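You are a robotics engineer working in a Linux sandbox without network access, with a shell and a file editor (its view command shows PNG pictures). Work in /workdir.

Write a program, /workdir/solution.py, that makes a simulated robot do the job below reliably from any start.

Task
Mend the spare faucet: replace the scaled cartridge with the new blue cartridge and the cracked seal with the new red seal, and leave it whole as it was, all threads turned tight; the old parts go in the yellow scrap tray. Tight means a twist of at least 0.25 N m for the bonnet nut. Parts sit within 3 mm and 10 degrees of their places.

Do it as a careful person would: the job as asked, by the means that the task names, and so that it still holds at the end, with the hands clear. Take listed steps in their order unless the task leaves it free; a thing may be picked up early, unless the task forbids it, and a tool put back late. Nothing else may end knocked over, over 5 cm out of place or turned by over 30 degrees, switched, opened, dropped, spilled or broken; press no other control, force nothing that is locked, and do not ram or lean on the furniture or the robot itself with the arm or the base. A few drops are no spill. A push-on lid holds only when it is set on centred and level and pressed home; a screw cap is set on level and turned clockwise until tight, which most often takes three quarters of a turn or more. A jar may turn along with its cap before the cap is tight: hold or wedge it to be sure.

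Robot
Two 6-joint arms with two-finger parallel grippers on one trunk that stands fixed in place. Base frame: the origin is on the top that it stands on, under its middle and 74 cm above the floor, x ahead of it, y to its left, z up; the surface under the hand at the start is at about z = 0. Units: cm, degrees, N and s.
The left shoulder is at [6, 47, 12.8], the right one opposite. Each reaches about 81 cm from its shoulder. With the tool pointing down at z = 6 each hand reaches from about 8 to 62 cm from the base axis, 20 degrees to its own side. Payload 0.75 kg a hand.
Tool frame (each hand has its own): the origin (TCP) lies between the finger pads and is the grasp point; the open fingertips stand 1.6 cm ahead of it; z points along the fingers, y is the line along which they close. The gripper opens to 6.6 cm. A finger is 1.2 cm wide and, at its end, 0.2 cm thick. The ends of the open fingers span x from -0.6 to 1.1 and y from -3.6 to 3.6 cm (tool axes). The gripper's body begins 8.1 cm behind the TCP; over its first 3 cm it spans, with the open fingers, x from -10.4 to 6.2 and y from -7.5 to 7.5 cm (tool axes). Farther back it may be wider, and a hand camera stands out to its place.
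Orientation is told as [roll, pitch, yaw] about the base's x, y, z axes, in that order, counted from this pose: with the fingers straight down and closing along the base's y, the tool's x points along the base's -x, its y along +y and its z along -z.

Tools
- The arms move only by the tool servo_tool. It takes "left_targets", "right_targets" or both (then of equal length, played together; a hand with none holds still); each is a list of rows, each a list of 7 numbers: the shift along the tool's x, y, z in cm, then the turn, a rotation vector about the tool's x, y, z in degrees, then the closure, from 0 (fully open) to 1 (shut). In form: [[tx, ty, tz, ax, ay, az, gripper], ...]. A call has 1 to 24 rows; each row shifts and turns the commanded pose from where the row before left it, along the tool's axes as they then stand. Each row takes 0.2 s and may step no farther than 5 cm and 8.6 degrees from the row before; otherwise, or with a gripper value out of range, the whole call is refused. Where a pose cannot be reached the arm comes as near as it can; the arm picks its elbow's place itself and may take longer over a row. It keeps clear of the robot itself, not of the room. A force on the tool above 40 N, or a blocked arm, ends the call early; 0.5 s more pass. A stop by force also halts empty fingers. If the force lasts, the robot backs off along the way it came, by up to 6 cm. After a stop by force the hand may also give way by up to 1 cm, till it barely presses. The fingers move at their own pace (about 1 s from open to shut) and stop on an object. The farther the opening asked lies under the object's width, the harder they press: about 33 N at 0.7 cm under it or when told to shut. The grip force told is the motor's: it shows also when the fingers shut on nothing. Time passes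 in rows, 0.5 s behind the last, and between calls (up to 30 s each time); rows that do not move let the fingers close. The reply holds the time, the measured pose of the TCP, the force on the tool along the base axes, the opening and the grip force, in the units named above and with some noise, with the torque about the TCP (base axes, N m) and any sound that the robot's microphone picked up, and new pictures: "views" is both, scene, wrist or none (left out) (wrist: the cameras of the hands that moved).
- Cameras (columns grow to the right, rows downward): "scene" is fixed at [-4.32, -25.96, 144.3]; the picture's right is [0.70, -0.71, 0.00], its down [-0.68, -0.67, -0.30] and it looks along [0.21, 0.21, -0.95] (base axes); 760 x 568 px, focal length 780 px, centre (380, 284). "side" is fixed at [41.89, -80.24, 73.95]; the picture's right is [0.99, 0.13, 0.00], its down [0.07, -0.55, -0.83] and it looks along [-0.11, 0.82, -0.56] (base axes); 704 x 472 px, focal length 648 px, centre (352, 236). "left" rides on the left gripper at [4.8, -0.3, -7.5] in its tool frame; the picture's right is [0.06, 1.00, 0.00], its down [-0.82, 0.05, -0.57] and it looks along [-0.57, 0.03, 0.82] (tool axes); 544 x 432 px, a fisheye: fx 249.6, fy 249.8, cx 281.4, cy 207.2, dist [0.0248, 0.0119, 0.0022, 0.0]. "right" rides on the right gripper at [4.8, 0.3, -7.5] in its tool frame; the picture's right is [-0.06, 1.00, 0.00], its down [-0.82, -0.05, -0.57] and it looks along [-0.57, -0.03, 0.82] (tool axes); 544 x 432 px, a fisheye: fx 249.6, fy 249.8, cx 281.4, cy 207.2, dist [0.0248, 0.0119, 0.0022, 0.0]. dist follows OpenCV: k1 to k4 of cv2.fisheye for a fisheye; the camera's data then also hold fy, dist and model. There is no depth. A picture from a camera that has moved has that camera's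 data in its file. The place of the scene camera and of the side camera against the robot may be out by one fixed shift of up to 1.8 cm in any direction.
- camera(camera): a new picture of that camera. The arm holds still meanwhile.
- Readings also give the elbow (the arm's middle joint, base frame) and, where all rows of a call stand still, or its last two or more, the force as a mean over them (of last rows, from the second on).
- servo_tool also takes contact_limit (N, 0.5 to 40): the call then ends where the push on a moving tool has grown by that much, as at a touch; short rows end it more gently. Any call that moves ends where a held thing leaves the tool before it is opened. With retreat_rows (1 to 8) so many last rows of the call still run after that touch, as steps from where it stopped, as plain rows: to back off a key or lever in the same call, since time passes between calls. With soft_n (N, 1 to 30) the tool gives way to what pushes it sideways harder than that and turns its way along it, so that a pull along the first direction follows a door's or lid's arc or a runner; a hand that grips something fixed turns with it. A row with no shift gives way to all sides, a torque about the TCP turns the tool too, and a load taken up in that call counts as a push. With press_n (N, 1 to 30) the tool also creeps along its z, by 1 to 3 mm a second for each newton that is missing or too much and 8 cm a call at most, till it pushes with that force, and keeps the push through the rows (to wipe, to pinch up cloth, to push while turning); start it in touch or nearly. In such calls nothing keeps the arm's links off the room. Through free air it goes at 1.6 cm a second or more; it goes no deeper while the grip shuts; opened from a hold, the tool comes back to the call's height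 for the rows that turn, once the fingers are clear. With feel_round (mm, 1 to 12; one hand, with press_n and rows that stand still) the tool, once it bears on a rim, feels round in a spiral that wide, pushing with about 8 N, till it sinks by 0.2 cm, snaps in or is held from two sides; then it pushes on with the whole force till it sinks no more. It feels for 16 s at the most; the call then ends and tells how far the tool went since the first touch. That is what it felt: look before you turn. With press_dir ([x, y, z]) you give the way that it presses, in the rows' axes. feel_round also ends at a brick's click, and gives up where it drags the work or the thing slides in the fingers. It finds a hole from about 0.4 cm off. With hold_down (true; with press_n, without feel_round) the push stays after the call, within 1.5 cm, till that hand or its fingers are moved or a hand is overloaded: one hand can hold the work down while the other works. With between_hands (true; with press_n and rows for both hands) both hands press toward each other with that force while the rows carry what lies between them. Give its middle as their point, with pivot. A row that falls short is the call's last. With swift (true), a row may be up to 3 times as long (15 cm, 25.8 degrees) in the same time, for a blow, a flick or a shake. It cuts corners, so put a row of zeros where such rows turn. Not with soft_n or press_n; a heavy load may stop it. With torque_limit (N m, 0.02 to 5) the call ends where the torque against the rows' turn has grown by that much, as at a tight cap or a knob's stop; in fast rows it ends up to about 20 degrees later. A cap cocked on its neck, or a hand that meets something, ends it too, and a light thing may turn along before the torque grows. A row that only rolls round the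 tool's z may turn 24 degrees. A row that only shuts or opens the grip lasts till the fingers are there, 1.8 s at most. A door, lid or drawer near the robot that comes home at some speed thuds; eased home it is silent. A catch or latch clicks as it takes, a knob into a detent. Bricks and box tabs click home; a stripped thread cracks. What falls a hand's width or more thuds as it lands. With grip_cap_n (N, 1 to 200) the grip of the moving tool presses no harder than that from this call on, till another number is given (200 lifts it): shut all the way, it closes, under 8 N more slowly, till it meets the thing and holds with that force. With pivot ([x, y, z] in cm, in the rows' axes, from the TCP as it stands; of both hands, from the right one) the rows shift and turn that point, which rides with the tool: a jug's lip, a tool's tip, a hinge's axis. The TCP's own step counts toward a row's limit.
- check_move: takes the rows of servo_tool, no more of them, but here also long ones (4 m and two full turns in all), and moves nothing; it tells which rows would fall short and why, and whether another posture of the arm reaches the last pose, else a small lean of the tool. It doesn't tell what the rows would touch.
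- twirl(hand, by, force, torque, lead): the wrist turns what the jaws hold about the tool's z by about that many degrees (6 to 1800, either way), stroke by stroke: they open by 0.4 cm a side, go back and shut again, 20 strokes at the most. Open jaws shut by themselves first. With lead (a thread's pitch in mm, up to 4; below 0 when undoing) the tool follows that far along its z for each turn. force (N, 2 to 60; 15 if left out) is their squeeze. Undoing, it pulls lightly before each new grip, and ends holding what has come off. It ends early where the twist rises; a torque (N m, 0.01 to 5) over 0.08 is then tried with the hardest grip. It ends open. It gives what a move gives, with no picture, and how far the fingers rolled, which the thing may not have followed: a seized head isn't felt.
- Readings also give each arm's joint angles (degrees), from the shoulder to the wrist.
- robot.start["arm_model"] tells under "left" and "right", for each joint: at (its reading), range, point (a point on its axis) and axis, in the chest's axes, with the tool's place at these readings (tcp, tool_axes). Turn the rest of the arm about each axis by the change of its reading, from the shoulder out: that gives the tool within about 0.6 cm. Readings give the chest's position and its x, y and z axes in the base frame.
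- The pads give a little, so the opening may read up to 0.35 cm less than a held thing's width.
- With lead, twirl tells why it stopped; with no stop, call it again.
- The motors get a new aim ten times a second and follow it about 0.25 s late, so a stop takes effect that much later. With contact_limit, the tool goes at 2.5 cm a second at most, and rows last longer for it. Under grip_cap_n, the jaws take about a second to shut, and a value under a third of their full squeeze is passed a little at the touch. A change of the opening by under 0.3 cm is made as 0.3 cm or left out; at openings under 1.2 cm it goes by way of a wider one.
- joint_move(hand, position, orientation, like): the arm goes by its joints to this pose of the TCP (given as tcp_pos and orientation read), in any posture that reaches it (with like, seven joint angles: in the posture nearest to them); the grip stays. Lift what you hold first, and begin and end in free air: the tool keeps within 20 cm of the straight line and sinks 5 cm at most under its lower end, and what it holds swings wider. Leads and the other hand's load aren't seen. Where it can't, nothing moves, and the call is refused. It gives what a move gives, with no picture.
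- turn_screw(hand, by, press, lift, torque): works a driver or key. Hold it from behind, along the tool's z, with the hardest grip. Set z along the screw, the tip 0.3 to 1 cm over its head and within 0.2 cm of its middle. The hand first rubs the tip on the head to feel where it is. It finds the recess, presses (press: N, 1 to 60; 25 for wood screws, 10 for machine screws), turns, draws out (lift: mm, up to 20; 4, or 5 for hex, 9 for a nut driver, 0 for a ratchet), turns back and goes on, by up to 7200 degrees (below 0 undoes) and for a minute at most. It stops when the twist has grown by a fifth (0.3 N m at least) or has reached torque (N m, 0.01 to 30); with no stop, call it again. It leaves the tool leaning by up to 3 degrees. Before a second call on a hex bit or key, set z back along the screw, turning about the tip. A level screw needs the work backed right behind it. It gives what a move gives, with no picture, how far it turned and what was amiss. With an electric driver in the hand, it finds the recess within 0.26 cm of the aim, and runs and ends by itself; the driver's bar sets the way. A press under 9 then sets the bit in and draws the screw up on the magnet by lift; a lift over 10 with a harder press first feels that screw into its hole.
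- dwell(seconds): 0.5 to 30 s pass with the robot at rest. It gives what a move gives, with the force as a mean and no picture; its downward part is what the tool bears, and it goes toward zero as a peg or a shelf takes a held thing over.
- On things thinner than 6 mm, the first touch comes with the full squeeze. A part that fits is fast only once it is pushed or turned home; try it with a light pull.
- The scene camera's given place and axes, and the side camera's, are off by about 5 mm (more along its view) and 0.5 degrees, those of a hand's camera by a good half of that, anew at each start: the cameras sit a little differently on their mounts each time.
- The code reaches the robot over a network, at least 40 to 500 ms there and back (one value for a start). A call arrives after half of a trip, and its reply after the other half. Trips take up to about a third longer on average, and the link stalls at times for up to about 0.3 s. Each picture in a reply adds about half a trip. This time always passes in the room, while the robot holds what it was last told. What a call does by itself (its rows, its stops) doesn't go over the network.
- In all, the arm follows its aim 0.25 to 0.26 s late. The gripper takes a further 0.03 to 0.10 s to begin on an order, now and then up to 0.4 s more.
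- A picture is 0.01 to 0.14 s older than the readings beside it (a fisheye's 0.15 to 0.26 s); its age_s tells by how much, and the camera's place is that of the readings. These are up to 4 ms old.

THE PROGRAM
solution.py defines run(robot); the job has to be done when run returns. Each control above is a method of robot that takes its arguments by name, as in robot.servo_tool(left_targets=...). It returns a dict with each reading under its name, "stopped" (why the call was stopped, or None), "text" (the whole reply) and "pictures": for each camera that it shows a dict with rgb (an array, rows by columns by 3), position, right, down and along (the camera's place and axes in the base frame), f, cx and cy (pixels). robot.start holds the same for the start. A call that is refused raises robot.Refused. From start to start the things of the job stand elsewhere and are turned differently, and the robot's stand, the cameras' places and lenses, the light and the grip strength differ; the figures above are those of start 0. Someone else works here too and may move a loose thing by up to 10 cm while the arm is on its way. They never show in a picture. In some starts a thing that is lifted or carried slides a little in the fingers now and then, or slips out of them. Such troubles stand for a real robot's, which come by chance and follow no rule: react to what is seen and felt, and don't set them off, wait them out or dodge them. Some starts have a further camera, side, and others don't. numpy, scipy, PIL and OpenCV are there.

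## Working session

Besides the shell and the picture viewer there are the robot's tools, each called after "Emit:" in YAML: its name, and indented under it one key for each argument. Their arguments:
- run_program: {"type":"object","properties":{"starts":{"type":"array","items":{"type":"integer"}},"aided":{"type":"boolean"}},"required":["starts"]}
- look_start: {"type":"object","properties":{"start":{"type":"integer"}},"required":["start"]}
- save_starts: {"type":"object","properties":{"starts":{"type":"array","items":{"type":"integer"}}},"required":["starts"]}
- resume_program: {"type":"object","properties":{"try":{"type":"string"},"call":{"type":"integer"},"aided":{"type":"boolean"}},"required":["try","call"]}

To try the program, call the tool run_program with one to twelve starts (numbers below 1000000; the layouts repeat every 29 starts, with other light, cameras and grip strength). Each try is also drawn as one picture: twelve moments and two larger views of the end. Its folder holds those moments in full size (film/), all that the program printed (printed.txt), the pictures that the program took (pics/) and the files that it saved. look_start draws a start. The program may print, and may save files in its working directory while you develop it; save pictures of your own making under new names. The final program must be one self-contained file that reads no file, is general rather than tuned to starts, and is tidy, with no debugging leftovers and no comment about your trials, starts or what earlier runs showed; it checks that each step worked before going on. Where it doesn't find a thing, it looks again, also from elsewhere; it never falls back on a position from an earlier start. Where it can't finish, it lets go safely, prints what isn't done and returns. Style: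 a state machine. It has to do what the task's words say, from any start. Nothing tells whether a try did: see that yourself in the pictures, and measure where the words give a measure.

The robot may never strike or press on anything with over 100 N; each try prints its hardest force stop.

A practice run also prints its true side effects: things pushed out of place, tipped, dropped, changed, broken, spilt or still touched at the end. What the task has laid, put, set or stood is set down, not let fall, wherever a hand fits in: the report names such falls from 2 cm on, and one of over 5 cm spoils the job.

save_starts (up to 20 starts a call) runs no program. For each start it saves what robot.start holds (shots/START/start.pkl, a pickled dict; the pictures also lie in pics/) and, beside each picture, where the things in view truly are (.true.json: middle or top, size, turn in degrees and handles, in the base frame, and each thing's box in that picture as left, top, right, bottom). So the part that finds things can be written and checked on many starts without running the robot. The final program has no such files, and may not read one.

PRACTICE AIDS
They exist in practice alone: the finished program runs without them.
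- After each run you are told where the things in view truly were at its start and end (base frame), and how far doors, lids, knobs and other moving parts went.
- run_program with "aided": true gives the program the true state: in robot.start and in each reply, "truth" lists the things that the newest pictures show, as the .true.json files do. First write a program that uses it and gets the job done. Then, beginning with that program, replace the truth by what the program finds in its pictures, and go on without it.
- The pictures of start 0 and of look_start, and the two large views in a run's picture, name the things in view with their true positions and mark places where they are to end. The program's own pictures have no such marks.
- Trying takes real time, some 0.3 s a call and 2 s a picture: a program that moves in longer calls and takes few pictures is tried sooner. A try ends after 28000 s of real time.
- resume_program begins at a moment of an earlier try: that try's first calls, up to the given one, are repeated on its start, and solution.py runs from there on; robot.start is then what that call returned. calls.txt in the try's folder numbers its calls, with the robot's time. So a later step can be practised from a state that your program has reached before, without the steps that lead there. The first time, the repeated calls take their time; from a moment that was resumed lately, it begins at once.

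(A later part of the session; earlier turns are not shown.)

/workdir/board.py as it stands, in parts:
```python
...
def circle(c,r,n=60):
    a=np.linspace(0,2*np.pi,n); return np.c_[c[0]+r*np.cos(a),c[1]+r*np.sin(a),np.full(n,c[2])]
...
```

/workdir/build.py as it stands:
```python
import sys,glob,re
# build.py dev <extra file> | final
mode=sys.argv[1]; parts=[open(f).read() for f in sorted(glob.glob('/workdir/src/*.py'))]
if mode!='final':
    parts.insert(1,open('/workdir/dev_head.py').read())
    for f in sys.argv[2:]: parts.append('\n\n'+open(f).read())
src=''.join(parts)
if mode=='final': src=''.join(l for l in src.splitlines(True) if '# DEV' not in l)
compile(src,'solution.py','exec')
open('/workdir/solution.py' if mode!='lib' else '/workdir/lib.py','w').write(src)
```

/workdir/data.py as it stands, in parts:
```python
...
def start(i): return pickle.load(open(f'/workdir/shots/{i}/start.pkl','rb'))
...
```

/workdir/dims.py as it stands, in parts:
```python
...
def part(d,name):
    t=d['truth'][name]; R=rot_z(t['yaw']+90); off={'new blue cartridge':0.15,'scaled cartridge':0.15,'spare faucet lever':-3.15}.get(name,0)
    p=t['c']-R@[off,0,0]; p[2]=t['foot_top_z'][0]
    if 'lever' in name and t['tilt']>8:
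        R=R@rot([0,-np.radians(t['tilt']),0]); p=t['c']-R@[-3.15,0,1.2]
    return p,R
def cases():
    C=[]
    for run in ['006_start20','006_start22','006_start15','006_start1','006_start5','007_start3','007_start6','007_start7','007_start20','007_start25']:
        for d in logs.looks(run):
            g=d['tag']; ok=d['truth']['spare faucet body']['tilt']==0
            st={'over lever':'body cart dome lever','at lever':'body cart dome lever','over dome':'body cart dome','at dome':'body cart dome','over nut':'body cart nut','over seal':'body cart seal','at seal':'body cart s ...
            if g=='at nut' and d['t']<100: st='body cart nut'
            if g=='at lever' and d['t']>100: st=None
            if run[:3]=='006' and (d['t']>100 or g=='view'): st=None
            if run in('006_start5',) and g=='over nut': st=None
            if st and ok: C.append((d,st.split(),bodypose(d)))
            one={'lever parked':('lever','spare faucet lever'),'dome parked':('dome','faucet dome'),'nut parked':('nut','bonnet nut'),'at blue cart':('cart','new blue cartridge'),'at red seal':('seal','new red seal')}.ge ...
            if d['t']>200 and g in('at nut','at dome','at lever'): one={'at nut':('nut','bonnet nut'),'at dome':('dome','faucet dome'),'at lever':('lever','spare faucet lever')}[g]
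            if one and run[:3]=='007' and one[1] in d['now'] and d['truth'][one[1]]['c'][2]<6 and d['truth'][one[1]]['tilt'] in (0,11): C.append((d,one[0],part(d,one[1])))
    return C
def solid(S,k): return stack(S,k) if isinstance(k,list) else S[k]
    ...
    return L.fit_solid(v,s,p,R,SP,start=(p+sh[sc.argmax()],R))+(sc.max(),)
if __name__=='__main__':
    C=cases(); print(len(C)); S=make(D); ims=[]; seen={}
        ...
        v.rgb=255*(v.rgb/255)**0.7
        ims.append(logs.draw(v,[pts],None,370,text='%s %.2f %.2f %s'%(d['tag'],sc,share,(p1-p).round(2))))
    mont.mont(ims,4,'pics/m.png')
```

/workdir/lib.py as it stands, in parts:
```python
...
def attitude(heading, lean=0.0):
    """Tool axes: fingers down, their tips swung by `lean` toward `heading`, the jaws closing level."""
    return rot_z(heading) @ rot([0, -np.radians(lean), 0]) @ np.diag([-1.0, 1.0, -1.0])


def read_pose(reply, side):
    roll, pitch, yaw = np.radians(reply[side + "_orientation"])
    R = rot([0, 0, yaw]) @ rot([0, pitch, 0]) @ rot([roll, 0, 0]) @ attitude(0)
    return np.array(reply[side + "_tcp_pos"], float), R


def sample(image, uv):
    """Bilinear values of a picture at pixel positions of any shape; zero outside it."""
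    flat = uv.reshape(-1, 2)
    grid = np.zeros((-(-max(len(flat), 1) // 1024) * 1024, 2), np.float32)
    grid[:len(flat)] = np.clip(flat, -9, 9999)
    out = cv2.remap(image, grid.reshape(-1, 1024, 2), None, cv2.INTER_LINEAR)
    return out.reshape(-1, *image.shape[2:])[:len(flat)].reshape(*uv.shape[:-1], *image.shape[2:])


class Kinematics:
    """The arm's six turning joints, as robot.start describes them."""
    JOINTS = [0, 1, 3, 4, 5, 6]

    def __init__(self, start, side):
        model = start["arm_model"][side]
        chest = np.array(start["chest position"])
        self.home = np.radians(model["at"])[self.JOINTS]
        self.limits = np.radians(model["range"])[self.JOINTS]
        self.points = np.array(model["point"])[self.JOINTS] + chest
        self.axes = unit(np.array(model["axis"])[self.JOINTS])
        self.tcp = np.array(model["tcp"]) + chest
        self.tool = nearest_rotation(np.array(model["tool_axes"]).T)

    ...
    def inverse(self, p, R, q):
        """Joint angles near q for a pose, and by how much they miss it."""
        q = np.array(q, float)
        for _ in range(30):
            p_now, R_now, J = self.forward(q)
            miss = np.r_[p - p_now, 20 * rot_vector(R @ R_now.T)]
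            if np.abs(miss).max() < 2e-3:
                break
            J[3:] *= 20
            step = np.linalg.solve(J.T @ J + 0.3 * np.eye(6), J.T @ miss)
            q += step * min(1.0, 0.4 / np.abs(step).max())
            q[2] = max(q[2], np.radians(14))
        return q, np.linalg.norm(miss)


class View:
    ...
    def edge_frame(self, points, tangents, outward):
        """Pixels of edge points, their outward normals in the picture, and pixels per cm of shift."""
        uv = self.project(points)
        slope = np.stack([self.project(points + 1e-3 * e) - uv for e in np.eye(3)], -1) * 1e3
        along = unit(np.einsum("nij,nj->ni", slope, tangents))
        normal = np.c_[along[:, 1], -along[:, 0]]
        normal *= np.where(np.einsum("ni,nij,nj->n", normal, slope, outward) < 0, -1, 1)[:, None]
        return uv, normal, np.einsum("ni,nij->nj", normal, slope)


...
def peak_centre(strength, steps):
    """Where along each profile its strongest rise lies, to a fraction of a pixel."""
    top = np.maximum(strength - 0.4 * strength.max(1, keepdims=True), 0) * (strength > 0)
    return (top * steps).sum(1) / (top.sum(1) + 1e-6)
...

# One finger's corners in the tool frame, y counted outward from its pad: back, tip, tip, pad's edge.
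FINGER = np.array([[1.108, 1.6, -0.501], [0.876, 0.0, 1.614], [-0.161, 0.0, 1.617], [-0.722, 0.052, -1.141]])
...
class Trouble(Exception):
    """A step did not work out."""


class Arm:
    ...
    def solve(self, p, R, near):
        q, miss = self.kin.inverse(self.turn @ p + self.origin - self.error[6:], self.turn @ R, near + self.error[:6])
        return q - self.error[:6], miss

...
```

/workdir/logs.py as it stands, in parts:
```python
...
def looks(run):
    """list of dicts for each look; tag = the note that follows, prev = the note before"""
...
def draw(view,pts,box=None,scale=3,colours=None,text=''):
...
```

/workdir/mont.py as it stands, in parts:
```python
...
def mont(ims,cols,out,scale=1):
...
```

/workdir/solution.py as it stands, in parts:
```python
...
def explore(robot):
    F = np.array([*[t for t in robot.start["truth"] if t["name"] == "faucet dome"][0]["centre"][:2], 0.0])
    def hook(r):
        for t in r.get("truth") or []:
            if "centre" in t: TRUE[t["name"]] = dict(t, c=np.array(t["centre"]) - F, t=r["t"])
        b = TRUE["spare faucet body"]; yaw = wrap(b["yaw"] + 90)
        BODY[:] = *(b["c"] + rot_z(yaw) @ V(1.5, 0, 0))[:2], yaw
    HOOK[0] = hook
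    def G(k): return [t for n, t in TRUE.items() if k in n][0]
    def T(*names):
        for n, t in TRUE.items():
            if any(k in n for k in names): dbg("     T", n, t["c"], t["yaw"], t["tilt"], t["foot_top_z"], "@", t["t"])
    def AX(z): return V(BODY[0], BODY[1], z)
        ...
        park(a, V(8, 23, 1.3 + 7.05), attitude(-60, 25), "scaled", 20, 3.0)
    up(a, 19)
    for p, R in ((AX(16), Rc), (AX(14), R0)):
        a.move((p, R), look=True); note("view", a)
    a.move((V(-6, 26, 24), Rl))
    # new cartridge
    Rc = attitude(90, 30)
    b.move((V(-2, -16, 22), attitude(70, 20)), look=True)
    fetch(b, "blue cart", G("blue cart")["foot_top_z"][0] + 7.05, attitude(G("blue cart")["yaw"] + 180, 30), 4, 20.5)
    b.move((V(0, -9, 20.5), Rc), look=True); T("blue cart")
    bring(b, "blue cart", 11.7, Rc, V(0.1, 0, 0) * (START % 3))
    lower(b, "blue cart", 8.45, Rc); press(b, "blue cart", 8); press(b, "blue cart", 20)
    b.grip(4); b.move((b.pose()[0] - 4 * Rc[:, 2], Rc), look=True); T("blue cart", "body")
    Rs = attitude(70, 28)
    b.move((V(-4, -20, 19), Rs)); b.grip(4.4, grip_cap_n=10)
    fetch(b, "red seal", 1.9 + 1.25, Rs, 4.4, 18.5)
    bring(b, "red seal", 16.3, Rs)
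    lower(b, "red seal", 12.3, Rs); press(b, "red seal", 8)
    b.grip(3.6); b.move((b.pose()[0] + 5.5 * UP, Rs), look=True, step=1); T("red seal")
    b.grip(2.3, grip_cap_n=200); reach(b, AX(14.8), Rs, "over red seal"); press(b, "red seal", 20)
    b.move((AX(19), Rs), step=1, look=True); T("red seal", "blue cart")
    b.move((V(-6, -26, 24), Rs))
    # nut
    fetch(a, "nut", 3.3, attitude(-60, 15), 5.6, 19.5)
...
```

View /workdir/pics/m.png

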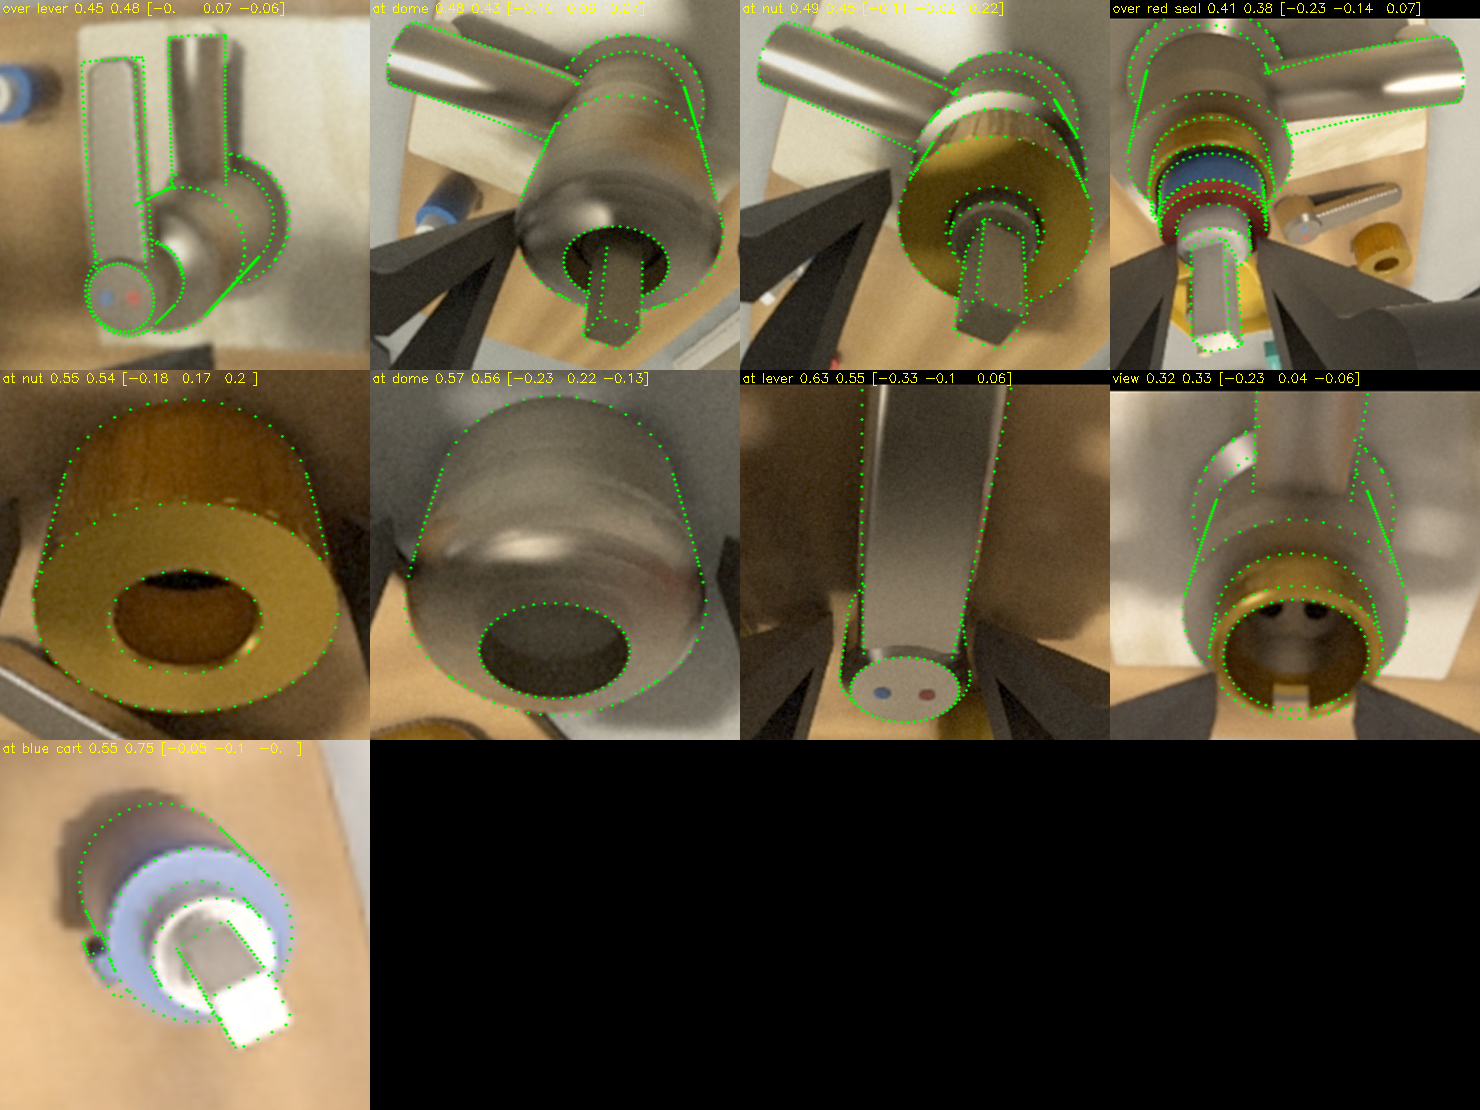

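```bash
cd /workdir; mkdir -p old; cp -r src old/src1; cp lib.py old/lib1.py; cp solution.py old/sol_exp3.py
cat > src/a_base.py <<'E'
"""Mends the spare faucet: strips it, scraps the old seal and cartridge, fits the new ones and builds it up again.

The hand cameras find everything by fitting the parts' known shapes to picture edges. Lengths are in cm."""
import copy
from collections import namedtuple

import cv2
import numpy as np

UP = np.array([0.0, 0.0, 1.0])
FULL_OPEN = 6.6


class Trouble(Exception):
    """A step did not work out."""


# ---------------------------------------------------------------- geometry

def vec(*values):
    return np.array(values, float)


def rot(v):
    return cv2.Rodrigues(np.asarray(v, float))[0]


def rot_vector(R):
    return cv2.Rodrigues(np.ascontiguousarray(R))[0].ravel()


def rot_y(degrees):
    return rot([0, np.radians(degrees), 0])


def rot_z(degrees):
    return rot([0, 0, np.radians(degrees)])


def nearest_rotation(M):
    u, _, v = np.linalg.svd(M)
    return u @ v


def unit(v):
    return v / (np.linalg.norm(v, axis=-1, keepdims=True) + 1e-9)


def wrap(degrees, period=360):
    return (degrees + period / 2) % period - period / 2


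def bearing(v):
    return np.degrees(np.arctan2(v[1], v[0]))


def level_length(v):
    return np.hypot(v[..., 0], v[..., 1])


def grid(*axes):
    return np.stack(np.meshgrid(*axes, indexing="ij"), -1).reshape(-1, len(axes)).astype(float)


def attitude(heading, lean=0.0):
    """Tool axes: fingers down, their tips swung by `lean` toward `heading`, the jaws closing level."""
    return rot_z(heading) @ rot_y(-lean) @ np.diag([-1.0, 1.0, -1.0])


class Pose(namedtuple("Pose", "p R")):
    """A position and three axes."""

    def __matmul__(self, other):
        return Pose(self.place(other.p), self.R @ other.R)

    def inverse(self):
        return Pose(-self.p @ self.R, self.R.T)

    def place(self, points):
        return points @ self.R.T + self.p

    def local(self, points):
        return (points - self.p) @ self.R

    def plus(self, shift):
        return Pose(self.p + shift, self.R)

    def changed(self, change):
        return Pose(self.p + change[:3], rot(change[3:]) @ self.R)

    def change_from(self, other):
        return np.r_[self.p - other.p, rot_vector(self.R @ other.R.T)]

    def at_height(self, z):
        return Pose(vec(self.p[0], self.p[1], z), self.R)

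    def back(self, distance):
        return self.plus(-distance * self.R[:, 2])

    @property
    def yaw(self):
        return bearing(self.R[:, 1]) - 90

    @property
    def tilt(self):
        return np.degrees(np.arccos(np.clip(self.R[2, 2], -1, 1)))


def upright(x=0.0, y=0.0, z=0.0, yaw=0.0):
    return Pose(vec(x, y, z), rot_z(yaw))


def read_pose(reply, side):
    roll, pitch, yaw = reply[side + "_orientation"]
    return Pose(vec(*reply[side + "_tcp_pos"]), rot_z(yaw) @ rot_y(pitch) @ rot([np.radians(roll), 0, 0]) @ attitude(0))


class Kinematics:
    """The arm's six turning joints, as robot.start describes them."""
    JOINTS = [0, 1, 3, 4, 5, 6]

    def __init__(self, start, side):
        model = start["arm_model"][side]
        chest = np.array(start["chest position"])
        self.home = np.radians(model["at"])[self.JOINTS]
        self.limits = np.radians(model["range"])[self.JOINTS]
        self.points = np.array(model["point"])[self.JOINTS] + chest
        self.axes = unit(np.array(model["axis"])[self.JOINTS])
        self.tool = Pose(np.array(model["tcp"]) + chest, nearest_rotation(np.array(model["tool_axes"]).T))

    def forward(self, q):
        """The tool's pose and its Jacobian."""
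        R, t, axes, points = np.eye(3), np.zeros(3), np.empty((6, 3)), np.empty((6, 3))
        for i in range(6):
            axes[i], points[i] = R @ self.axes[i], R @ self.points[i] + t
            R = R @ rot(self.axes[i] * (q[i] - self.home[i]))
            t = points[i] - R @ self.points[i]
        pose = Pose(t, R) @ self.tool
        return pose, np.vstack([np.cross(axes, pose.p - points).T, axes.T])

    def inverse(self, pose, q):
        """Joint angles near q for a pose, and by how much they miss it."""
        q, scale = np.array(q, float), vec(1, 1, 1, 20, 20, 20)
        for _ in range(30):
            now, J = self.forward(q)
            miss, J = scale * pose.change_from(now), scale[:, None] * J
            if np.abs(miss).max() < 2e-3:
                break
            step = np.linalg.solve(J.T @ J + 0.3 * np.eye(6), J.T @ miss)
            q += step * min(1.0, 0.4 / np.abs(step).max())
            q[2] = max(q[2], np.radians(14))
        return q, np.linalg.norm(miss)


# ---------------------------------------------------------------- pictures

def sample(image, uv):
    """Bilinear values of a picture at pixel positions of any shape; zero outside it."""
    flat = uv.reshape(-1, 2)
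    table = np.zeros((-(-max(len(flat), 1) // 1024) * 1024, 2), np.float32)
    table[:len(flat)] = np.clip(flat, -9, 9999)
    out = cv2.remap(image, table.reshape(-1, 1024, 2), None, cv2.INTER_LINEAR)
    return out.reshape(-1, *image.shape[2:])[:len(flat)].reshape(*uv.shape[:-1], *image.shape[2:])


def profiles(image, uv, normal, steps):
    return sample(image, uv[:, None] + steps[None, :, None] * normal[:, None])


def peak_centre(strength, steps):
    """Where along each profile its strongest rise lies, to a fraction of a pixel."""
    top = np.maximum(strength - 0.4 * strength.max(1, keepdims=True), 0) * (strength > 0)
    return (top * steps).sum(1) / (top.sum(1) + 1e-6)


# One finger's corners in the tool frame, y counted outward from its pad: back, tip, tip, pad's edge.
FINGER = np.array([[1.108, 1.6, -0.501], [0.876, 0.0, 1.614], [-0.161, 0.0, 1.617], [-0.722, 0.052, -1.141]])


class View:
    """One picture, the maps drawn from it, and its camera (axes: right, down, along)."""

    def __init__(self, picture):
        axes = np.array([picture["right"], picture["down"], picture["along"]], float).T
        self.pose = Pose(vec(*picture["position"]), nearest_rotation(axes))
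        self.focal = vec(picture["f"], picture.get("fy", picture["f"]))
        self.centre = vec(picture["cx"], picture["cy"]) - 0.5
        self.dist = picture.get("dist")
        self.rgb = np.asarray(picture["rgb"], np.float32)
        self.crisp, self.soft = (cv2.GaussianBlur(self.rgb, (0, 0), blur) for blur in (0.7, 1.0))
        red, green, blue = cv2.split(self.soft)
        self.value = np.maximum(np.maximum(red, green), blue)
        self.warmth = (red - blue) / (red + blue + 20)
        level = np.percentile(self.value[::6, ::6], 85)
        dark = (self.value < 22) | ((self.value < 0.3 * level) & (self.warmth < 0.25))
        self.lit = 1 - cv2.dilate(dark.astype(np.uint8), np.ones((5, 5), np.uint8)).astype(np.float32)
        gx, gy = (cv2.Sobel(self.soft, -1, *way, scale=0.125) for way in ((1, 0), (0, 1)))
        xx, yy, xy = (cv2.GaussianBlur((a * b).sum(-1), (0, 0), 0.8) for a, b in ((gx, gx), (gy, gy), (gx, gy)))
        self.noise = max(1.0, 1.5 * float(np.sqrt(np.percentile((xx + yy)[::4, ::4], 55))))
        self.grain = np.dstack([xx - yy, 2 * xy]) / (xx + yy + (1.5 * self.noise) ** 2)[..., None]
        self.clear = np.ones_like(self.value)

    def posed(self, pose):
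        """The same picture, with the camera's pose given in another frame."""
        other = copy.copy(self)
        other.pose = pose
        return other

    def mask_hand(self, mount, width):
        """Leaves out the fingers and the dark corners; `mount` is the camera's pose in the tool frame."""
        cv2.circle(self.clear, tuple(int(v) for v in self.centre), 480, 0.0, 400)
        for sign in (-1, 1):
            back, tip, heel, root = self.posed(mount).project((FINGER + [0, width / 2, 0]) * [1, sign, 1])
            shape = np.int32([back, tip, heel, root, 5 * root - 4 * heel, back + [600 * sign, 600], back + [600 * sign, 0]])
            cv2.fillPoly(self.clear, [shape], 0.0)
            cv2.polylines(self.clear, [shape], True, 0.0, 6)

    def _bend(self, angle):
        k, a = self.dist, angle * angle
        return 1 + a * (k[0] + a * (k[1] + a * (k[2] + a * k[3])))

    def project(self, points):
        X = self.pose.local(points)
        if self.dist is None:
            return X[..., :2] / np.maximum(X[..., 2:], 1e-3) * self.focal + self.centre
        radius = level_length(X) + 1e-9
        angle = np.arctan2(radius, X[..., 2])
        return X[..., :2] * (angle * self._bend(angle) / radius)[..., None] * self.focal + self.centre

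    def at_height(self, uv, z):
        """Where the rays through these pixels meet a level plane."""
        m = (np.asarray(uv, float) - self.centre) / self.focal
        radius = np.linalg.norm(m, axis=-1, keepdims=True) + 1e-9
        angle = np.arctan(radius)
        for _ in range(0 if self.dist is None else 8):
            angle = radius / self._bend(angle)
        rays = np.concatenate([m * np.sin(angle) / radius, np.cos(angle)], -1) @ self.pose.R.T
        return self.pose.p + rays * (z - self.pose.p[2]) / np.minimum(rays[..., 2:], -1e-3)

    def slope(self, points):
        """Pixels of the points, and how they move for each cm of shift."""
        uv = self.project(points)
        return uv, np.stack([self.project(points + 1e-3 * e) - uv for e in np.eye(3)], -1) * 1e3

    def edge_frame(self, points, tangents, outward):
        """Pixels of edge points, their outward normals in the picture, and how far they move along these per cm."""
        uv, slope = self.slope(points)
        along = unit(np.einsum("nij,nj->ni", slope, tangents))
        normal = np.c_[along[:, 1], -along[:, 0]]
        normal *= np.where(np.einsum("ni,nij,nj->n", normal, slope, outward) < 0, -1, 1)[:, None]
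        return uv, normal, np.einsum("ni,nij->nj", normal, slope)


def fit_mount(view, width):
    """For a view posed in the tool frame: the camera position at which the fingers' outline fits, and how well."""
    points, tangents, outward = [], [], []
    for sign in (-1, 1):
        corner = (FINGER + [0, width / 2, 0]) * [1, sign, 1]
        for a, b, t, out in ((1, 0, np.linspace(0.12, 1, 14), [1, 0, 1]), (1, 2, np.linspace(0.2, 0.8, 8), [0, -sign, 0]),
                             (2, 3, np.linspace(0.08, 1, 14), [0, -sign, 0])):
            points.append(corner[a] + t[:, None] * (corner[b] - corner[a]))
            tangents.append(np.tile(corner[b] - corner[a], (len(t), 1)))
            outward.append(np.tile(out, (len(t), 1)))
    points, tangents, outward = np.vstack(points), np.vstack(tangents), np.vstack(outward)
    normal, (uv, slope) = view.edge_frame(points, tangents, outward)[1], view.slope(points)
    span = np.arange(-0.8, 0.81, 0.08)
    shifts = grid(span, span, span[::2])
    moved = uv + (shifts @ slope.reshape(-1, 3).T).reshape(len(shifts), -1, 2)
    level = np.log(view.value + 15)
    inner = sample(level, moved - 2.5 * normal)
    score = np.clip(sample(level, moved + 2.5 * normal) - inner, -0.3, 0.7).sum(1) - 0.5 * inner.sum(1)
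    shift, steps = shifts[score.argmax()], np.arange(-4, 4.1, 0.5)
    for scale in (2.0, 0.8, 0.8):
        uv, normal, gain = view.edge_frame(points + shift, tangents, outward)
        grey = profiles(view.rgb, uv, normal, steps).mean(-1)
        miss = peak_centre(grey[:, 2:] - grey[:, :-2], steps[1:-1])
        weight = np.clip((grey[:, -3:] - grey[:, :3]).mean(1) / 25, 0, 1) ** 2 / (1 + (miss / scale) ** 2)
        shift = shift + np.linalg.solve(gain.T @ (gain * weight[:, None]) + np.eye(3), gain.T @ (weight * miss))
    return view.pose.p - shift, weight.mean()
E
cat > src/b_solids.py <<'E'


# ---------------------------------------------------------------- solids and their edges

class Solid:
    """A rigid shape. Each row of `edges` is a point, its tangent, the normals of the two faces that meet
    there and 1 for a crease; `bulk` holds tests that tell which points lie inside."""

    def __init__(self, edges=np.zeros((0, 13)), bulk=()):
        self.edges, self.bulk = edges, list(bulk)

    def __add__(self, other):
        return Solid(np.vstack([self.edges, other.edges]), self.bulk + other.bulk)

    def moved(self, pose):
        edges = self.edges.copy()
        edges[:, :12] = (edges[:, :12].reshape(-1, 3) @ pose.R.T).reshape(-1, 12)
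        edges[:, :3] += pose.p
        return Solid(edges, [lambda X, test=test: test(pose.local(X)) for test in self.bulk])

    def hides(self, points, eye):
        X = points[:, None] + unit(eye - points)[:, None] * (0.12 * 1.3 ** np.arange(19))[:, None]
        return np.any([np.zeros(len(X), bool)] + [test(X).any(1) for test in self.bulk], 0)

    def outline(self, eye):
        """The rows of `edges` that show from `eye`."""
        ray = eye - self.edges[:, :3]
        one, other = (ray * self.edges[:, 6:9]).sum(1) > 0, (ray * self.edges[:, 9:12]).sum(1) > 0
        rows = self.edges[(one != other) | (one & (self.edges[:, 12] > 0))]
        return rows[~self.hides(rows[:, :3], eye)]


def turned(*profile, spacing=0.2):
    """A solid about z. The profile runs up the outside and in over the top: (radius, height, crease)."""
    r, z, crease = np.array(profile, float).T
    faces = np.vstack([[0, -1], unit(np.c_[np.diff(z), -np.diff(r)])])
    angle = np.arange(48) * np.pi / 24

    def ring(radial, axial, by=0.0):
        return np.c_[radial * np.cos(angle + by), radial * np.sin(angle + by), np.full(48, axial)]

    rows = []
    for k in range(len(r) - 1):
        rim = np.c_[ring(r[k], z[k]), ring(1, 0, np.pi / 2), ring(*faces[k]), ring(*faces[k + 1]), np.full(48, crease[k])]
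        rows.append(rim[::1 if r[k] > 1.15 else 2])
        count = round((z[k + 1] - z[k]) / spacing) if r[k + 1] > 0 else 0
        for t in (np.arange(count) + 0.5) / max(count, 1):
            rows.append(np.c_[ring(r[k] + t * (r[k + 1] - r[k]), z[k] + t * (z[k + 1] - z[k])),
                              ring(-faces[k + 1, 1], faces[k + 1, 0]), ring(*faces[k + 1], -np.pi / 48),
                              ring(*faces[k + 1], np.pi / 48), np.zeros(48)])
    top = z.argmax() + 1
    return Solid(np.vstack(rows), [lambda X: level_length(X) < np.interp(X[..., 2], z[:top], r[:top], 0, 0) - 0.04])


def block(x0, x1, y0, y1, z0, z1, spacing=0.2):
    middle, half = vec(x0 + x1, y0 + y1, z0 + z1) / 2, vec(x1 - x0, y1 - y0, z1 - z0) / 2
    axes, rows = np.eye(3), []
    for k in range(3):
        count = max(round(2 * half[k] / spacing), 1)
        for t in (2 * np.arange(count) + 1) / count - 1:
            rows += [[*middle + half * (t * axes[k] + a + b), *axes[k], *a, *b, 1]
                     for a in (axes[k - 1], -axes[k - 1]) for b in (axes[k - 2], -axes[k - 2])]
    return Solid(np.array(rows), [lambda X: (np.abs(X - middle) < half - 0.04).all(-1)])


def doubt_of(shift, turn, arm=np.zeros(3)):
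    """The square root of a pose's covariance: it may be off by these cm and degrees, and it turns
    about a point from which `arm` leads to its origin."""
    root = np.diag(np.r_[shift, np.radians(turn)])
    root[:3, 3:] = np.cross(root[3:, 3:], arm).T
    return root


def seen_edges(view, solid, pose, cover):
    """The solid's edge points that show in the view, counted from its origin, and their tangents."""
    rows = solid.outline(pose.local(view.pose.p))
    points = pose.place(rows[:, :3])
    clear = (sample(view.clear, view.project(points)) > 0.5) & ~cover.hides(points, view.pose.p)
    return points[clear] - pose.p, rows[clear, 3:6] @ pose.R.T


DRAWS = np.vstack([np.zeros(6), np.random.RandomState(0).randn(3000, 6)])


def scan_solid(view, solid, pose, doubt, cover=Solid(), count=2000):
    """Tries poses within the doubt; returns the one whose edges best run along the picture's, and how well."""
    points, tangents = seen_edges(view, solid, pose, cover)
    if len(points) < 20:
        return pose, 0.0
    pick = np.linspace(0, len(points) - 1, min(len(points), 140)).astype(int)
    uv, slope = view.slope(pose.p + points[pick])
    along = unit(np.einsum("nij,nj->ni", slope, tangents[pick]))
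    across = np.c_[along[:, 1] ** 2 - along[:, 0] ** 2, -2 * along[:, 0] * along[:, 1]]
    slope = np.concatenate([slope, np.cross(points[pick, None], slope)], -1).reshape(-1, 6) @ doubt
    draws = 1.2 * DRAWS[:count]
    for narrow in (0.3, 0.1, 0.0):
        moved = uv + (draws @ slope.T).reshape(len(draws), -1, 2)
        score = np.einsum("knc,nc->k", sample(view.grain, moved), across) / (len(pick) + 10)
        best = np.argsort(0.004 * (draws ** 2).sum(1) - score)[:count // 100]
        draws = (draws[best, None] + narrow * DRAWS[:30]).reshape(-1, 6)
    return pose.changed(doubt @ draws[0]), float(score[best[0]])


def fit_solid(view, solid, pose, doubt, cover=Solid(), start=None):
    """The pose near the given one at which the solid's edges fit best, and the share of them that is seen there."""
    given, prior = pose, np.linalg.inv(doubt @ doubt.T)
    pose = start or scan_solid(view, solid, pose, doubt, cover)[0]
    for reach in (3.5, 2.5, 1.8, 1.5):
        points, tangents = seen_edges(view, solid, pose, cover)
        if len(points) < 20:
            return given, 0.0
        uv, normal, gain = view.edge_frame(points + pose.p, tangents, np.cross(tangents, view.pose.p - pose.p))
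        steps = np.arange(-reach - 1.5, reach + 1.6, 0.5)
        colour = profiles(view.crisp, uv, normal, steps)
        rise = np.linalg.norm(colour[:, 2:] - colour[:, :-2], axis=-1)
        left, here, right = rise[:, :-2], rise[:, 1:-1], rise[:, 2:]
        peaks = (here >= left) * (here > right) * here / (here + 3 * view.noise)
        best = np.arange(len(uv)), (peaks * np.exp(-0.5 * (steps[2:-2] / reach) ** 2)).argmax(1)
        found = steps[2:-2][best[1]] + 0.25 * np.clip((right - left)[best] / ((2 * here - left - right)[best] + 1e-6), -1, 1)
        trust = np.clip(2.5 * peaks[best] - 0.6, 0, 1)
        J, change, step = np.c_[gain, np.cross(points, gain)], pose.change_from(given), np.zeros(6)
        for _ in range(4):
            miss = found - J @ step
            weight = EDGE_WEIGHT * trust / (1 + (miss / (0.6 * reach)) ** 2) ** 2
            step = np.linalg.solve(J.T @ (J * weight[:, None]) + prior, J.T @ (weight * found) - prior @ change)
        pose = pose.changed(step)
    return pose, float((trust * (np.abs(miss) < 0.8)).sum() / (len(miss) + 10))


EDGE_WEIGHT = 0.3

# Each shape stands on its origin. The cartridge's lug points along x, the spout and the lever's handle against it.
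NUT = turned((2.2, 0, 1), (2.2, 2.7, 1), (1.1, 2.7, 1), (1.1, 0, 0))
DOME = turned((2.6, 0, 1), (2.6, 3.48, 0), (1.8, 4.2, 0), (1.23, 4.2, 1), (1.23, 0, 0))
SEAL = turned((1.45, 0, 1), (1.45, 0.4, 1), (1.01, 0.4, 1), (1.01, 0, 0))
LEVER = turned((1.47, 0, 1), (1.47, 2.1, 0), (1.2, 2.4, 1), (0, 2.4, 0)) + block(-7.8, -0.9, -0.91, 0.91, 1.48, 2.16)
CARTRIDGE = (turned((1.5, 0, 1), (1.5, 3.84, 1), (0, 3.84, 0)) + turned((0.95, 3.84, 1), (0.95, 5.0, 1), (0, 5.0, 0))
             + block(-0.45, 0.45, -0.45, 0.45, 5.0, 7.5) + block(1.4, 1.78, -0.33, 0.33, 2.35, 3.3))
BODY = (turned((3.33, 3.7, 1), (3.33, 4.0, 1), (0, 4.0, 0)) + turned((2.6, 4.0, 1), (2.6, 9.95, 1), (0, 9.95, 0))
        + turned((1.84, 9.95, 1), (1.84, 11.3, 1), (1.54, 11.3, 1), (1.54, 0, 0))
        + turned((1.19, 2.0, 0), (1.19, 8.86, 1), (0, 8.86, 0)).moved(Pose(vec(0, 0, 7.62), rot_y(-90))))
E
rm src/b_board.py src/c_solids.py; mv src/d_arm.py old/; python3 build.py lib
cat > t4.py <<'E'
# precision of faucet + held part against truth
import lib as L,logs,numpy as np,time,sys,mont,collections
from lib import *
RUNS=['007_start3','007_start5','007_start6','007_start7','007_start20','007_start25']
SH=dict(lever=(LEVER,14.6,'spare faucet lever'),dome=(DOME,9.9,'faucet dome'),nut=(NUT,10.3,'bonnet nut'),seal=(SEAL,12.27,'new red seal'),cart=(CARTRIDGE,8.45,'new blue cartridge'))
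def view_of(d):
    v=View(d['pic']); v.pose=Pose(d['p'].copy(),d['R'].copy()); v.mask_hand(Pose(*d['eye']),d['w']); return v
def bodypose(d):
    b=d['truth']['spare faucet body']; R=rot_z(b['yaw']+90); return Pose((b['c']+R@[1.5,0,0])*[1,1,0],R)
def part(d,name):
    t=d['truth'][name]; R=rot_z(t['yaw']+90); off={'new blue cartridge':0.15,'scaled cartridge':0.15,'spare faucet lever':-3.15}.get(name,0)
    p=t['c']-R@[off,0,0]; p[2]=t['foot_top_z'][0]
    if 'lever' in name and t['tilt']>8:
        R=R@rot_y(-t['tilt']); p=t['c']-R@[-3.15,0,1.2]
    return Pose(p,R)
def stack(names):
    s=BODY
    for n in names: s=s+SH[n][0].moved(upright(z=SH[n][1]))
    return s
def held_cases():
    for run in RUNS:
        for d in logs.looks(run):
            g=d['tag'] or ''
            for key,k,under in (('blue cart','cart',[]),('red seal','seal',['cart']),('nut','nut',['cart','seal']),('dome','dome',['cart','nut']),('lever','lever',['cart','dome'])):
                if g in(key+' aligned',) and SH[k][2] in d['now']: yield d,k,under
if __name__=='__main__':
    rs=np.random.RandomState(1); ims=[]
    for d,k,under in held_cases():
        v=view_of(d); F=bodypose(d); P=part(d,SH[k][2]); tool=v.pose@Pose(*d['eye']).inverse(); t0=time.time()
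        H=tool.inverse()@P; D=doubt_of([.3,.1,.3],[1.0,4,1.0],H.p-[.3,0,.5])
        H1,s1=fit_solid(v.posed(Pose(*d['eye'])),SH[k][0],H.changed(D@rs.randn(6)*.6),D); P1=tool@H1
        D=doubt_of([.3,.3,.2],[.2,.2,1]); F1,s2=fit_solid(v,stack(under),F.changed(D@rs.randn(6)*.5),D,SH[k][0].moved(P1))
        print(d['run'][4:],k,'%.2f %.2f'%(s1,s2),'true',(P.p-F.p),d['truth'][SH[k][2]]['tilt'],'err',(P1.p-F1.p)-(P.p-F.p),'tilt',np.degrees(P1.R[:2,2]).round(1),'yaw %.1f %.1f'%(wrap(P1.yaw-P.yaw),wrap(F1.yaw-F.yaw)),'dF',F1.p-F.p)
        if len(sys.argv)>1 and len(ims)<12 and k in sys.argv[1:]:
            v.rgb=255*(v.rgb/255)**0.7
            ims.append(logs.draw(v,[seen_edges(v,SH[k][0],P1,Solid())[0]+P1.p,seen_edges(v,stack(under),F1,SH[k][0].moved(P1))[0]+F1.p],None,370,text=k))
    print(time.time()-t0)
    if ims: mont.mont(ims,4,'pics/m.png')
E
python3 t4.py cart lever
```

```text
start3 cart 0.64 0.27 true [ 0.05 -9.1  13.9 ] 1 err [-0.15  0.27  0.14] tilt [ 0.3 -1.9] yaw 1.3 -0.5 dF [-0.02 -0.29  0.04]
start3 cart 0.62 0.60 true [-0.35  0.   13.7 ] 0 err [ 0.07  0.21 -0.18] tilt [ 0.1 -1.3] yaw 0.7 -1.4 dF [-0.17 -0.15  0.24]
start3 cart 0.68 0.52 true [-0.15  0.   11.8 ] 1 err [ 0.05  0.26 -0.15] tilt [ 0.3 -1.4] yaw -0.1 -1.5 dF [-0.15 -0.22  0.27]
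start3 seal 0.48 0.45 true [-0.2  0.2 16.6] 1 err [ 0.12  0.15 -0.11] tilt [-1.6 -2.4] yaw 0.3 -0.4 dF [-0.17 -0.11  0.11]
start3 seal 0.49 0.49 true [ 0.2 -0.2 16.6] 1 err [-0.01  0.06 -0.05] tilt [-0.7 -2. ] yaw 0.3 -0.8 dF [-0.19 -0.11  0.1 ]
start3 seal 0.50 0.46 true [-0.1  0.  16.1] 0 err [ 0.02  0.07 -0.01] tilt [-0.7 -2.1] yaw 0.1 -1.0 dF [-0.18 -0.18  0.15]
start3 nut 0.65 0.45 true [ 0.   0.2 16.8] 0 err [-0.04  0.09  0.13] tilt [-0.7  0. ] yaw -0.2 0.5 dF [-0.2   0.03  0.11]
start3 nut 0.68 0.44 true [ 0.   0.  16.3] 0 err [-0.04  0.12  0.17] tilt [-0.2  0.5] yaw -0.7 0.6 dF [-0.2   0.02 -0.  ]
start3 dome 0.67 0.49 true [-0.1  -0.15 16.6 ] 1 err [-0.05  0.07  0.33] tilt [-0.4 -0.5] yaw -0.8 0.5 dF [-0.13  0.   -0.08]
start3 dome 0.71 0.50 true [ 0.   -0.05 16.3 ] 1 err [-0.05  0.09  0.19] tilt [-0.4  0.2] yaw 0.4 0.4 dF [-0.15 -0.02 -0.01]
start3 lever 0.49 0.50 true [-0.05  5.18 17.3 ] 1 err [ 0.17 -0.14 -0.12] tilt [-1.4  0.6] yaw -1.0 -0.2 dF [-0.2   0.08  0.15]
start3 lever 0.51 0.21 true [-0.15  0.28 16.6 ] 1 err [ 0.14 -0.01 -0.07] tilt [-0.9 -0.4] yaw -0.2 0.2 dF [-0.2   0.02  0.04]
start3 lever 0.56 0.27 true [-0.05 -0.02 16.2 ] 1 err [ 0.24 -0.02 -0.15] tilt [-1.3  0.1] yaw -0.8 -0.0 dF [-0.29  0.08  0.15]
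start3 lever 0.56 0.29 true [-0.05  0.14 16.2 ] 1 err [ 0.23  0.04 -0.08] tilt [-1.2 -0.4] yaw -0.1 0.2 dF [-0.26  0.04  0.15]
start6 cart 0.71 0.38 true [ 0.25 -9.1  13.7 ] 0 err [-0.13  0.46  0.06] tilt [-0.2 -1.4] yaw -0.2 0.3 dF [-0.01 -0.52 -0.03]
start6 cart 0.72 0.61 true [-0.35  0.2  13.4 ] 1 err [ 0.12  0.21 -0.13] tilt [-0.8 -1.6] yaw -0.2 -1.5 dF [-0.14 -0.19  0.15]
start6 cart 0.75 0.55 true [-0.15 -0.1  12.  ] 0 err [ 0.02  0.02 -0.41] tilt [-0.2 -0.7] yaw 0.2 -1.2 dF [-0.12 -0.24  0.23]
start6 cart 0.73 0.55 true [-0.15 -0.2  11.4 ] 1 err [ 0.05  0.26 -0.15] tilt [-0.2 -1.3] yaw -0.8 -1.5 dF [-0.11 -0.26  0.25]
start6 seal 0.45 0.55 true [ 0.2  0.2 17.3] 6 err [0.15 0.23 0.01] tilt [0.7 2.3] yaw -0.3 -1.2 dF [-0.17 -0.1   0.04]
start6 seal 0.42 0.52 true [ 0.  -0.1 16. ] 6 err [0.11 0.3  0.05] tilt [1.1 2.1] yaw -1.0 -1.5 dF [-0.17 -0.15  0.07]
start6 seal 0.40 0.53 true [ 0.   0.1 16.5] 6 err [ 0.11  0.27 -0.06] tilt [1.  0.8] yaw 0.1 -1.6 dF [-0.18 -0.16  0.05]
start6 nut 0.00 0.40 true [ 1.1 17.3  0.9] 0 err [-0.69  2.37  1.32] tilt [ 2.  -4.5] yaw -0.2 -0.5 dF [-0.11 -0.07 -0.1 ]
start6 nut 0.64 0.46 true [ 1.1 17.3  0.9] 0 err [ 0.16 -0.11 -0.11] tilt [0.1 0.2] yaw 0.2 -0.3 dF [-0.18  0.09  0.04]
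start6 nut 0.60 0.57 true [ 1.1 17.3  0.9] 0 err [ 0.09 -0.08  0.06] tilt [ 0.6 -0.1] yaw 0.0 0.0 dF [-0.15  0.   -0.01]
start6 dome 0.57 0.43 true [ 0.4   0.05 16.5 ] 1 err [-0.08  0.08  0.15] tilt [-0.2 -1.3] yaw 0.3 0.8 dF [-0.22 -0.01 -0.03]
start6 dome 0.65 0.37 true [-0.1   0.05 16.3 ] 0 err [-0.    0.06  0.11] tilt [-0.7  0.2] yaw -0.8 0.6 dF [-0.2  -0.02  0.01]
start6 dome 0.61 0.42 true [ 0.    0.05 16.4 ] 1 err [0.01 0.11 0.18] tilt [-0.5  0.5] yaw -0.1 0.5 dF [-0.21 -0.04 -0.03]
start6 lever 0.50 0.28 true [-0.85  5.56 16.5 ] 4 err [0.11 0.06 0.59] tilt [-4.8  0.6] yaw -0.2 -0.1 dF [-0.18  0.06 -0.03]
start6 lever 0.41 0.12 true [-0.15 -0.04 17.6 ] 5 err [0.26 0.35 0.63] tilt [-3.5 -1.5] yaw -0.4 -0.1 dF [-0.21 -0.23 -0.07]
start6 lever 0.52 0.20 true [-0.05  0.21 16.2 ] 4 err [ 0.55 -0.48  0.43] tilt [-5.5  0.4] yaw -1.0 -0.4 dF [-0.46  0.46  0.02]
start7 cart 0.63 0.39 true [ 0.15 -9.7  13.5 ] 9 err [-0.16  1.11  0.18] tilt [ 0.4 -9.3] yaw -0.5 0.2 dF [ 0.05 -0.6   0.07]
start7 cart 0.48 0.53 true [-0.15  0.1  13.6 ] 9 err [ 0.01  0.77 -0.19] tilt [-0.1 -8.2] yaw -0.2 -1.3 dF [-0.13 -0.2   0.24]
start7 cart 0.59 0.54 true [-0.15 -0.1  11.4 ] 8 err [ 0.04  0.72 -0.03] tilt [-0.  -8.5] yaw -0.0 -1.4 dF [-0.14 -0.22  0.26]
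start7 cart 0.56 0.53 true [-0.05  0.1  11.9 ] 9 err [ 0.    0.69 -0.09] tilt [-0.3 -8.7] yaw -0.9 -1.5 dF [-0.14 -0.26  0.26]
start7 seal 0.28 0.40 true [ 0.1  0.1 17. ] 20 err [0.04 0.1  0.27] tilt [1.8 7.6] yaw -0.4 -1.3 dF [-0.18 -0.09  0.02]
start7 seal 0.29 0.36 true [ 0.   0.  16.3] 20 err [0.08 0.17 0.21] tilt [3.2 7.6] yaw 0.4 -0.4 dF [-0.21 -0.12  0.03]
start7 nut 0.58 0.42 true [ 0.2  0.1 16.5] 1 err [-0.17  0.02  0.19] tilt [-0.5  0.5] yaw -0.7 0.4 dF [-0.17  0.02  0.08]
start7 nut 0.55 0.42 true [ 0.   0.  16.1] 1 err [-0.08  0.    0.06] tilt [-0.3  1.3] yaw -1.1 0.2 dF [-0.26  0.02  0.12]
start25 cart 0.74 0.36 true [ 0.05 -9.1  13.2 ] 2 err [-0.26  0.27  0.32] tilt [-0.6 -0. ] yaw 0.6 1.2 dF [ 0.19 -0.38 -0.15]
start25 cart 0.64 0.57 true [-0.15  0.   13.1 ] 1 err [ 0.04  0.18 -0.14] tilt [-0.4 -0.3] yaw -1.1 -1.6 dF [-0.15 -0.27  0.25]
start25 cart 0.71 0.54 true [-0.05  0.   11.7 ] 1 err [-0.02  0.13 -0.11] tilt [ 0.  -0.7] yaw -0.5 -1.5 dF [-0.14 -0.25  0.28]
start25 seal 0.48 0.47 true [ 0.1 -0.2 16. ] 2 err [-0.06 -0.15  0.09] tilt [-0.5 -0.2] yaw 1.4 -1.0 dF [-0.18 -0.04  0.09]
start25 seal 0.43 0.49 true [ 0.2  0.  16.1] 0 err [-0.02  0.05 -0.11] tilt [-0.8 -2.7] yaw -0.4 -0.8 dF [-0.2  -0.05  0.08]
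start25 seal 0.47 0.50 true [-0.2  0.1 16.5] 1 err [-0.01 -0.12 -0.08] tilt [-1.4 -1.8] yaw -0.1 -0.7 dF [-0.21 -0.01  0.06]
start25 nut 0.61 0.45 true [ 0.1  0.1 16.3] 1 err [-0.18  0.07  0.29] tilt [0.1 0. ] yaw -0.2 1.0 dF [-0.14 -0.01 -0.13]
start25 nut 0.65 0.43 true [ 0.1  0.1 16.4] 0 err [-0.15 -0.04  0.09] tilt [0.  1.6] yaw 0.8 0.4 dF [-0.21  0.03  0.06]
start25 nut 0.63 0.44 true [-0.2  0.  16.4] 1 err [-0.06  0.02  0.18] tilt [-0.   1.3] yaw -1.0 0.8 dF [-0.26  0.04 -0.01]
start25 dome 0.63 0.48 true [ 0.11  0.11 16.7 ] 2 err [-0.12  0.12  0.11] tilt [ 0.5 -1.2] yaw -0.1 0.2 dF [-0.1   0.04  0.05]
start25 dome 0.72 0.45 true [-0.09  0.01 16.2 ] 2 err [-0.06  0.19  0.03] tilt [ 0.7 -1. ] yaw 0.2 -0.2 dF [-0.17  0.02  0.19]
start25 dome 0.70 0.49 true [ 0.01  0.01 16.3 ] 1 err [-0.1   0.14  0.09] tilt [ 0.5 -0.8] yaw -0.9 0.2 dF [-0.12  0.03  0.12]
start25 lever 0.51 0.64 true [-0.74  7.5  16.1 ] 1 err [ 0.17  0.01 -0.24] tilt [-0.5 -0.1] yaw -0.1 -0.2 dF [-0.22  0.12  0.23]
start25 lever 0.46 0.22 true [ 0.16  1.14 16.2 ] 2 err [-0.18  0.68  0.05] tilt [ 0.1 -0.7] yaw -0.5 -0.3 dF [ 0.   -0.63  0.05]
start25 lever 0.50 0.11 true [ 0.06  0.27 16.7 ] 2 err [0.71 0.41 0.18] tilt [-1.7  0.6] yaw -0.2 0.5 dF [-0.76 -0.33 -0.13]
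start25 lever 0.50 0.08 true [-0.14  0.01 16.7 ] 2 err [0.09 0.02 0.19] tilt [-1.7  0. ] yaw 0.0 -0.2 dF [-0.06  0.05 -0.08]
0.04306316375732422
```

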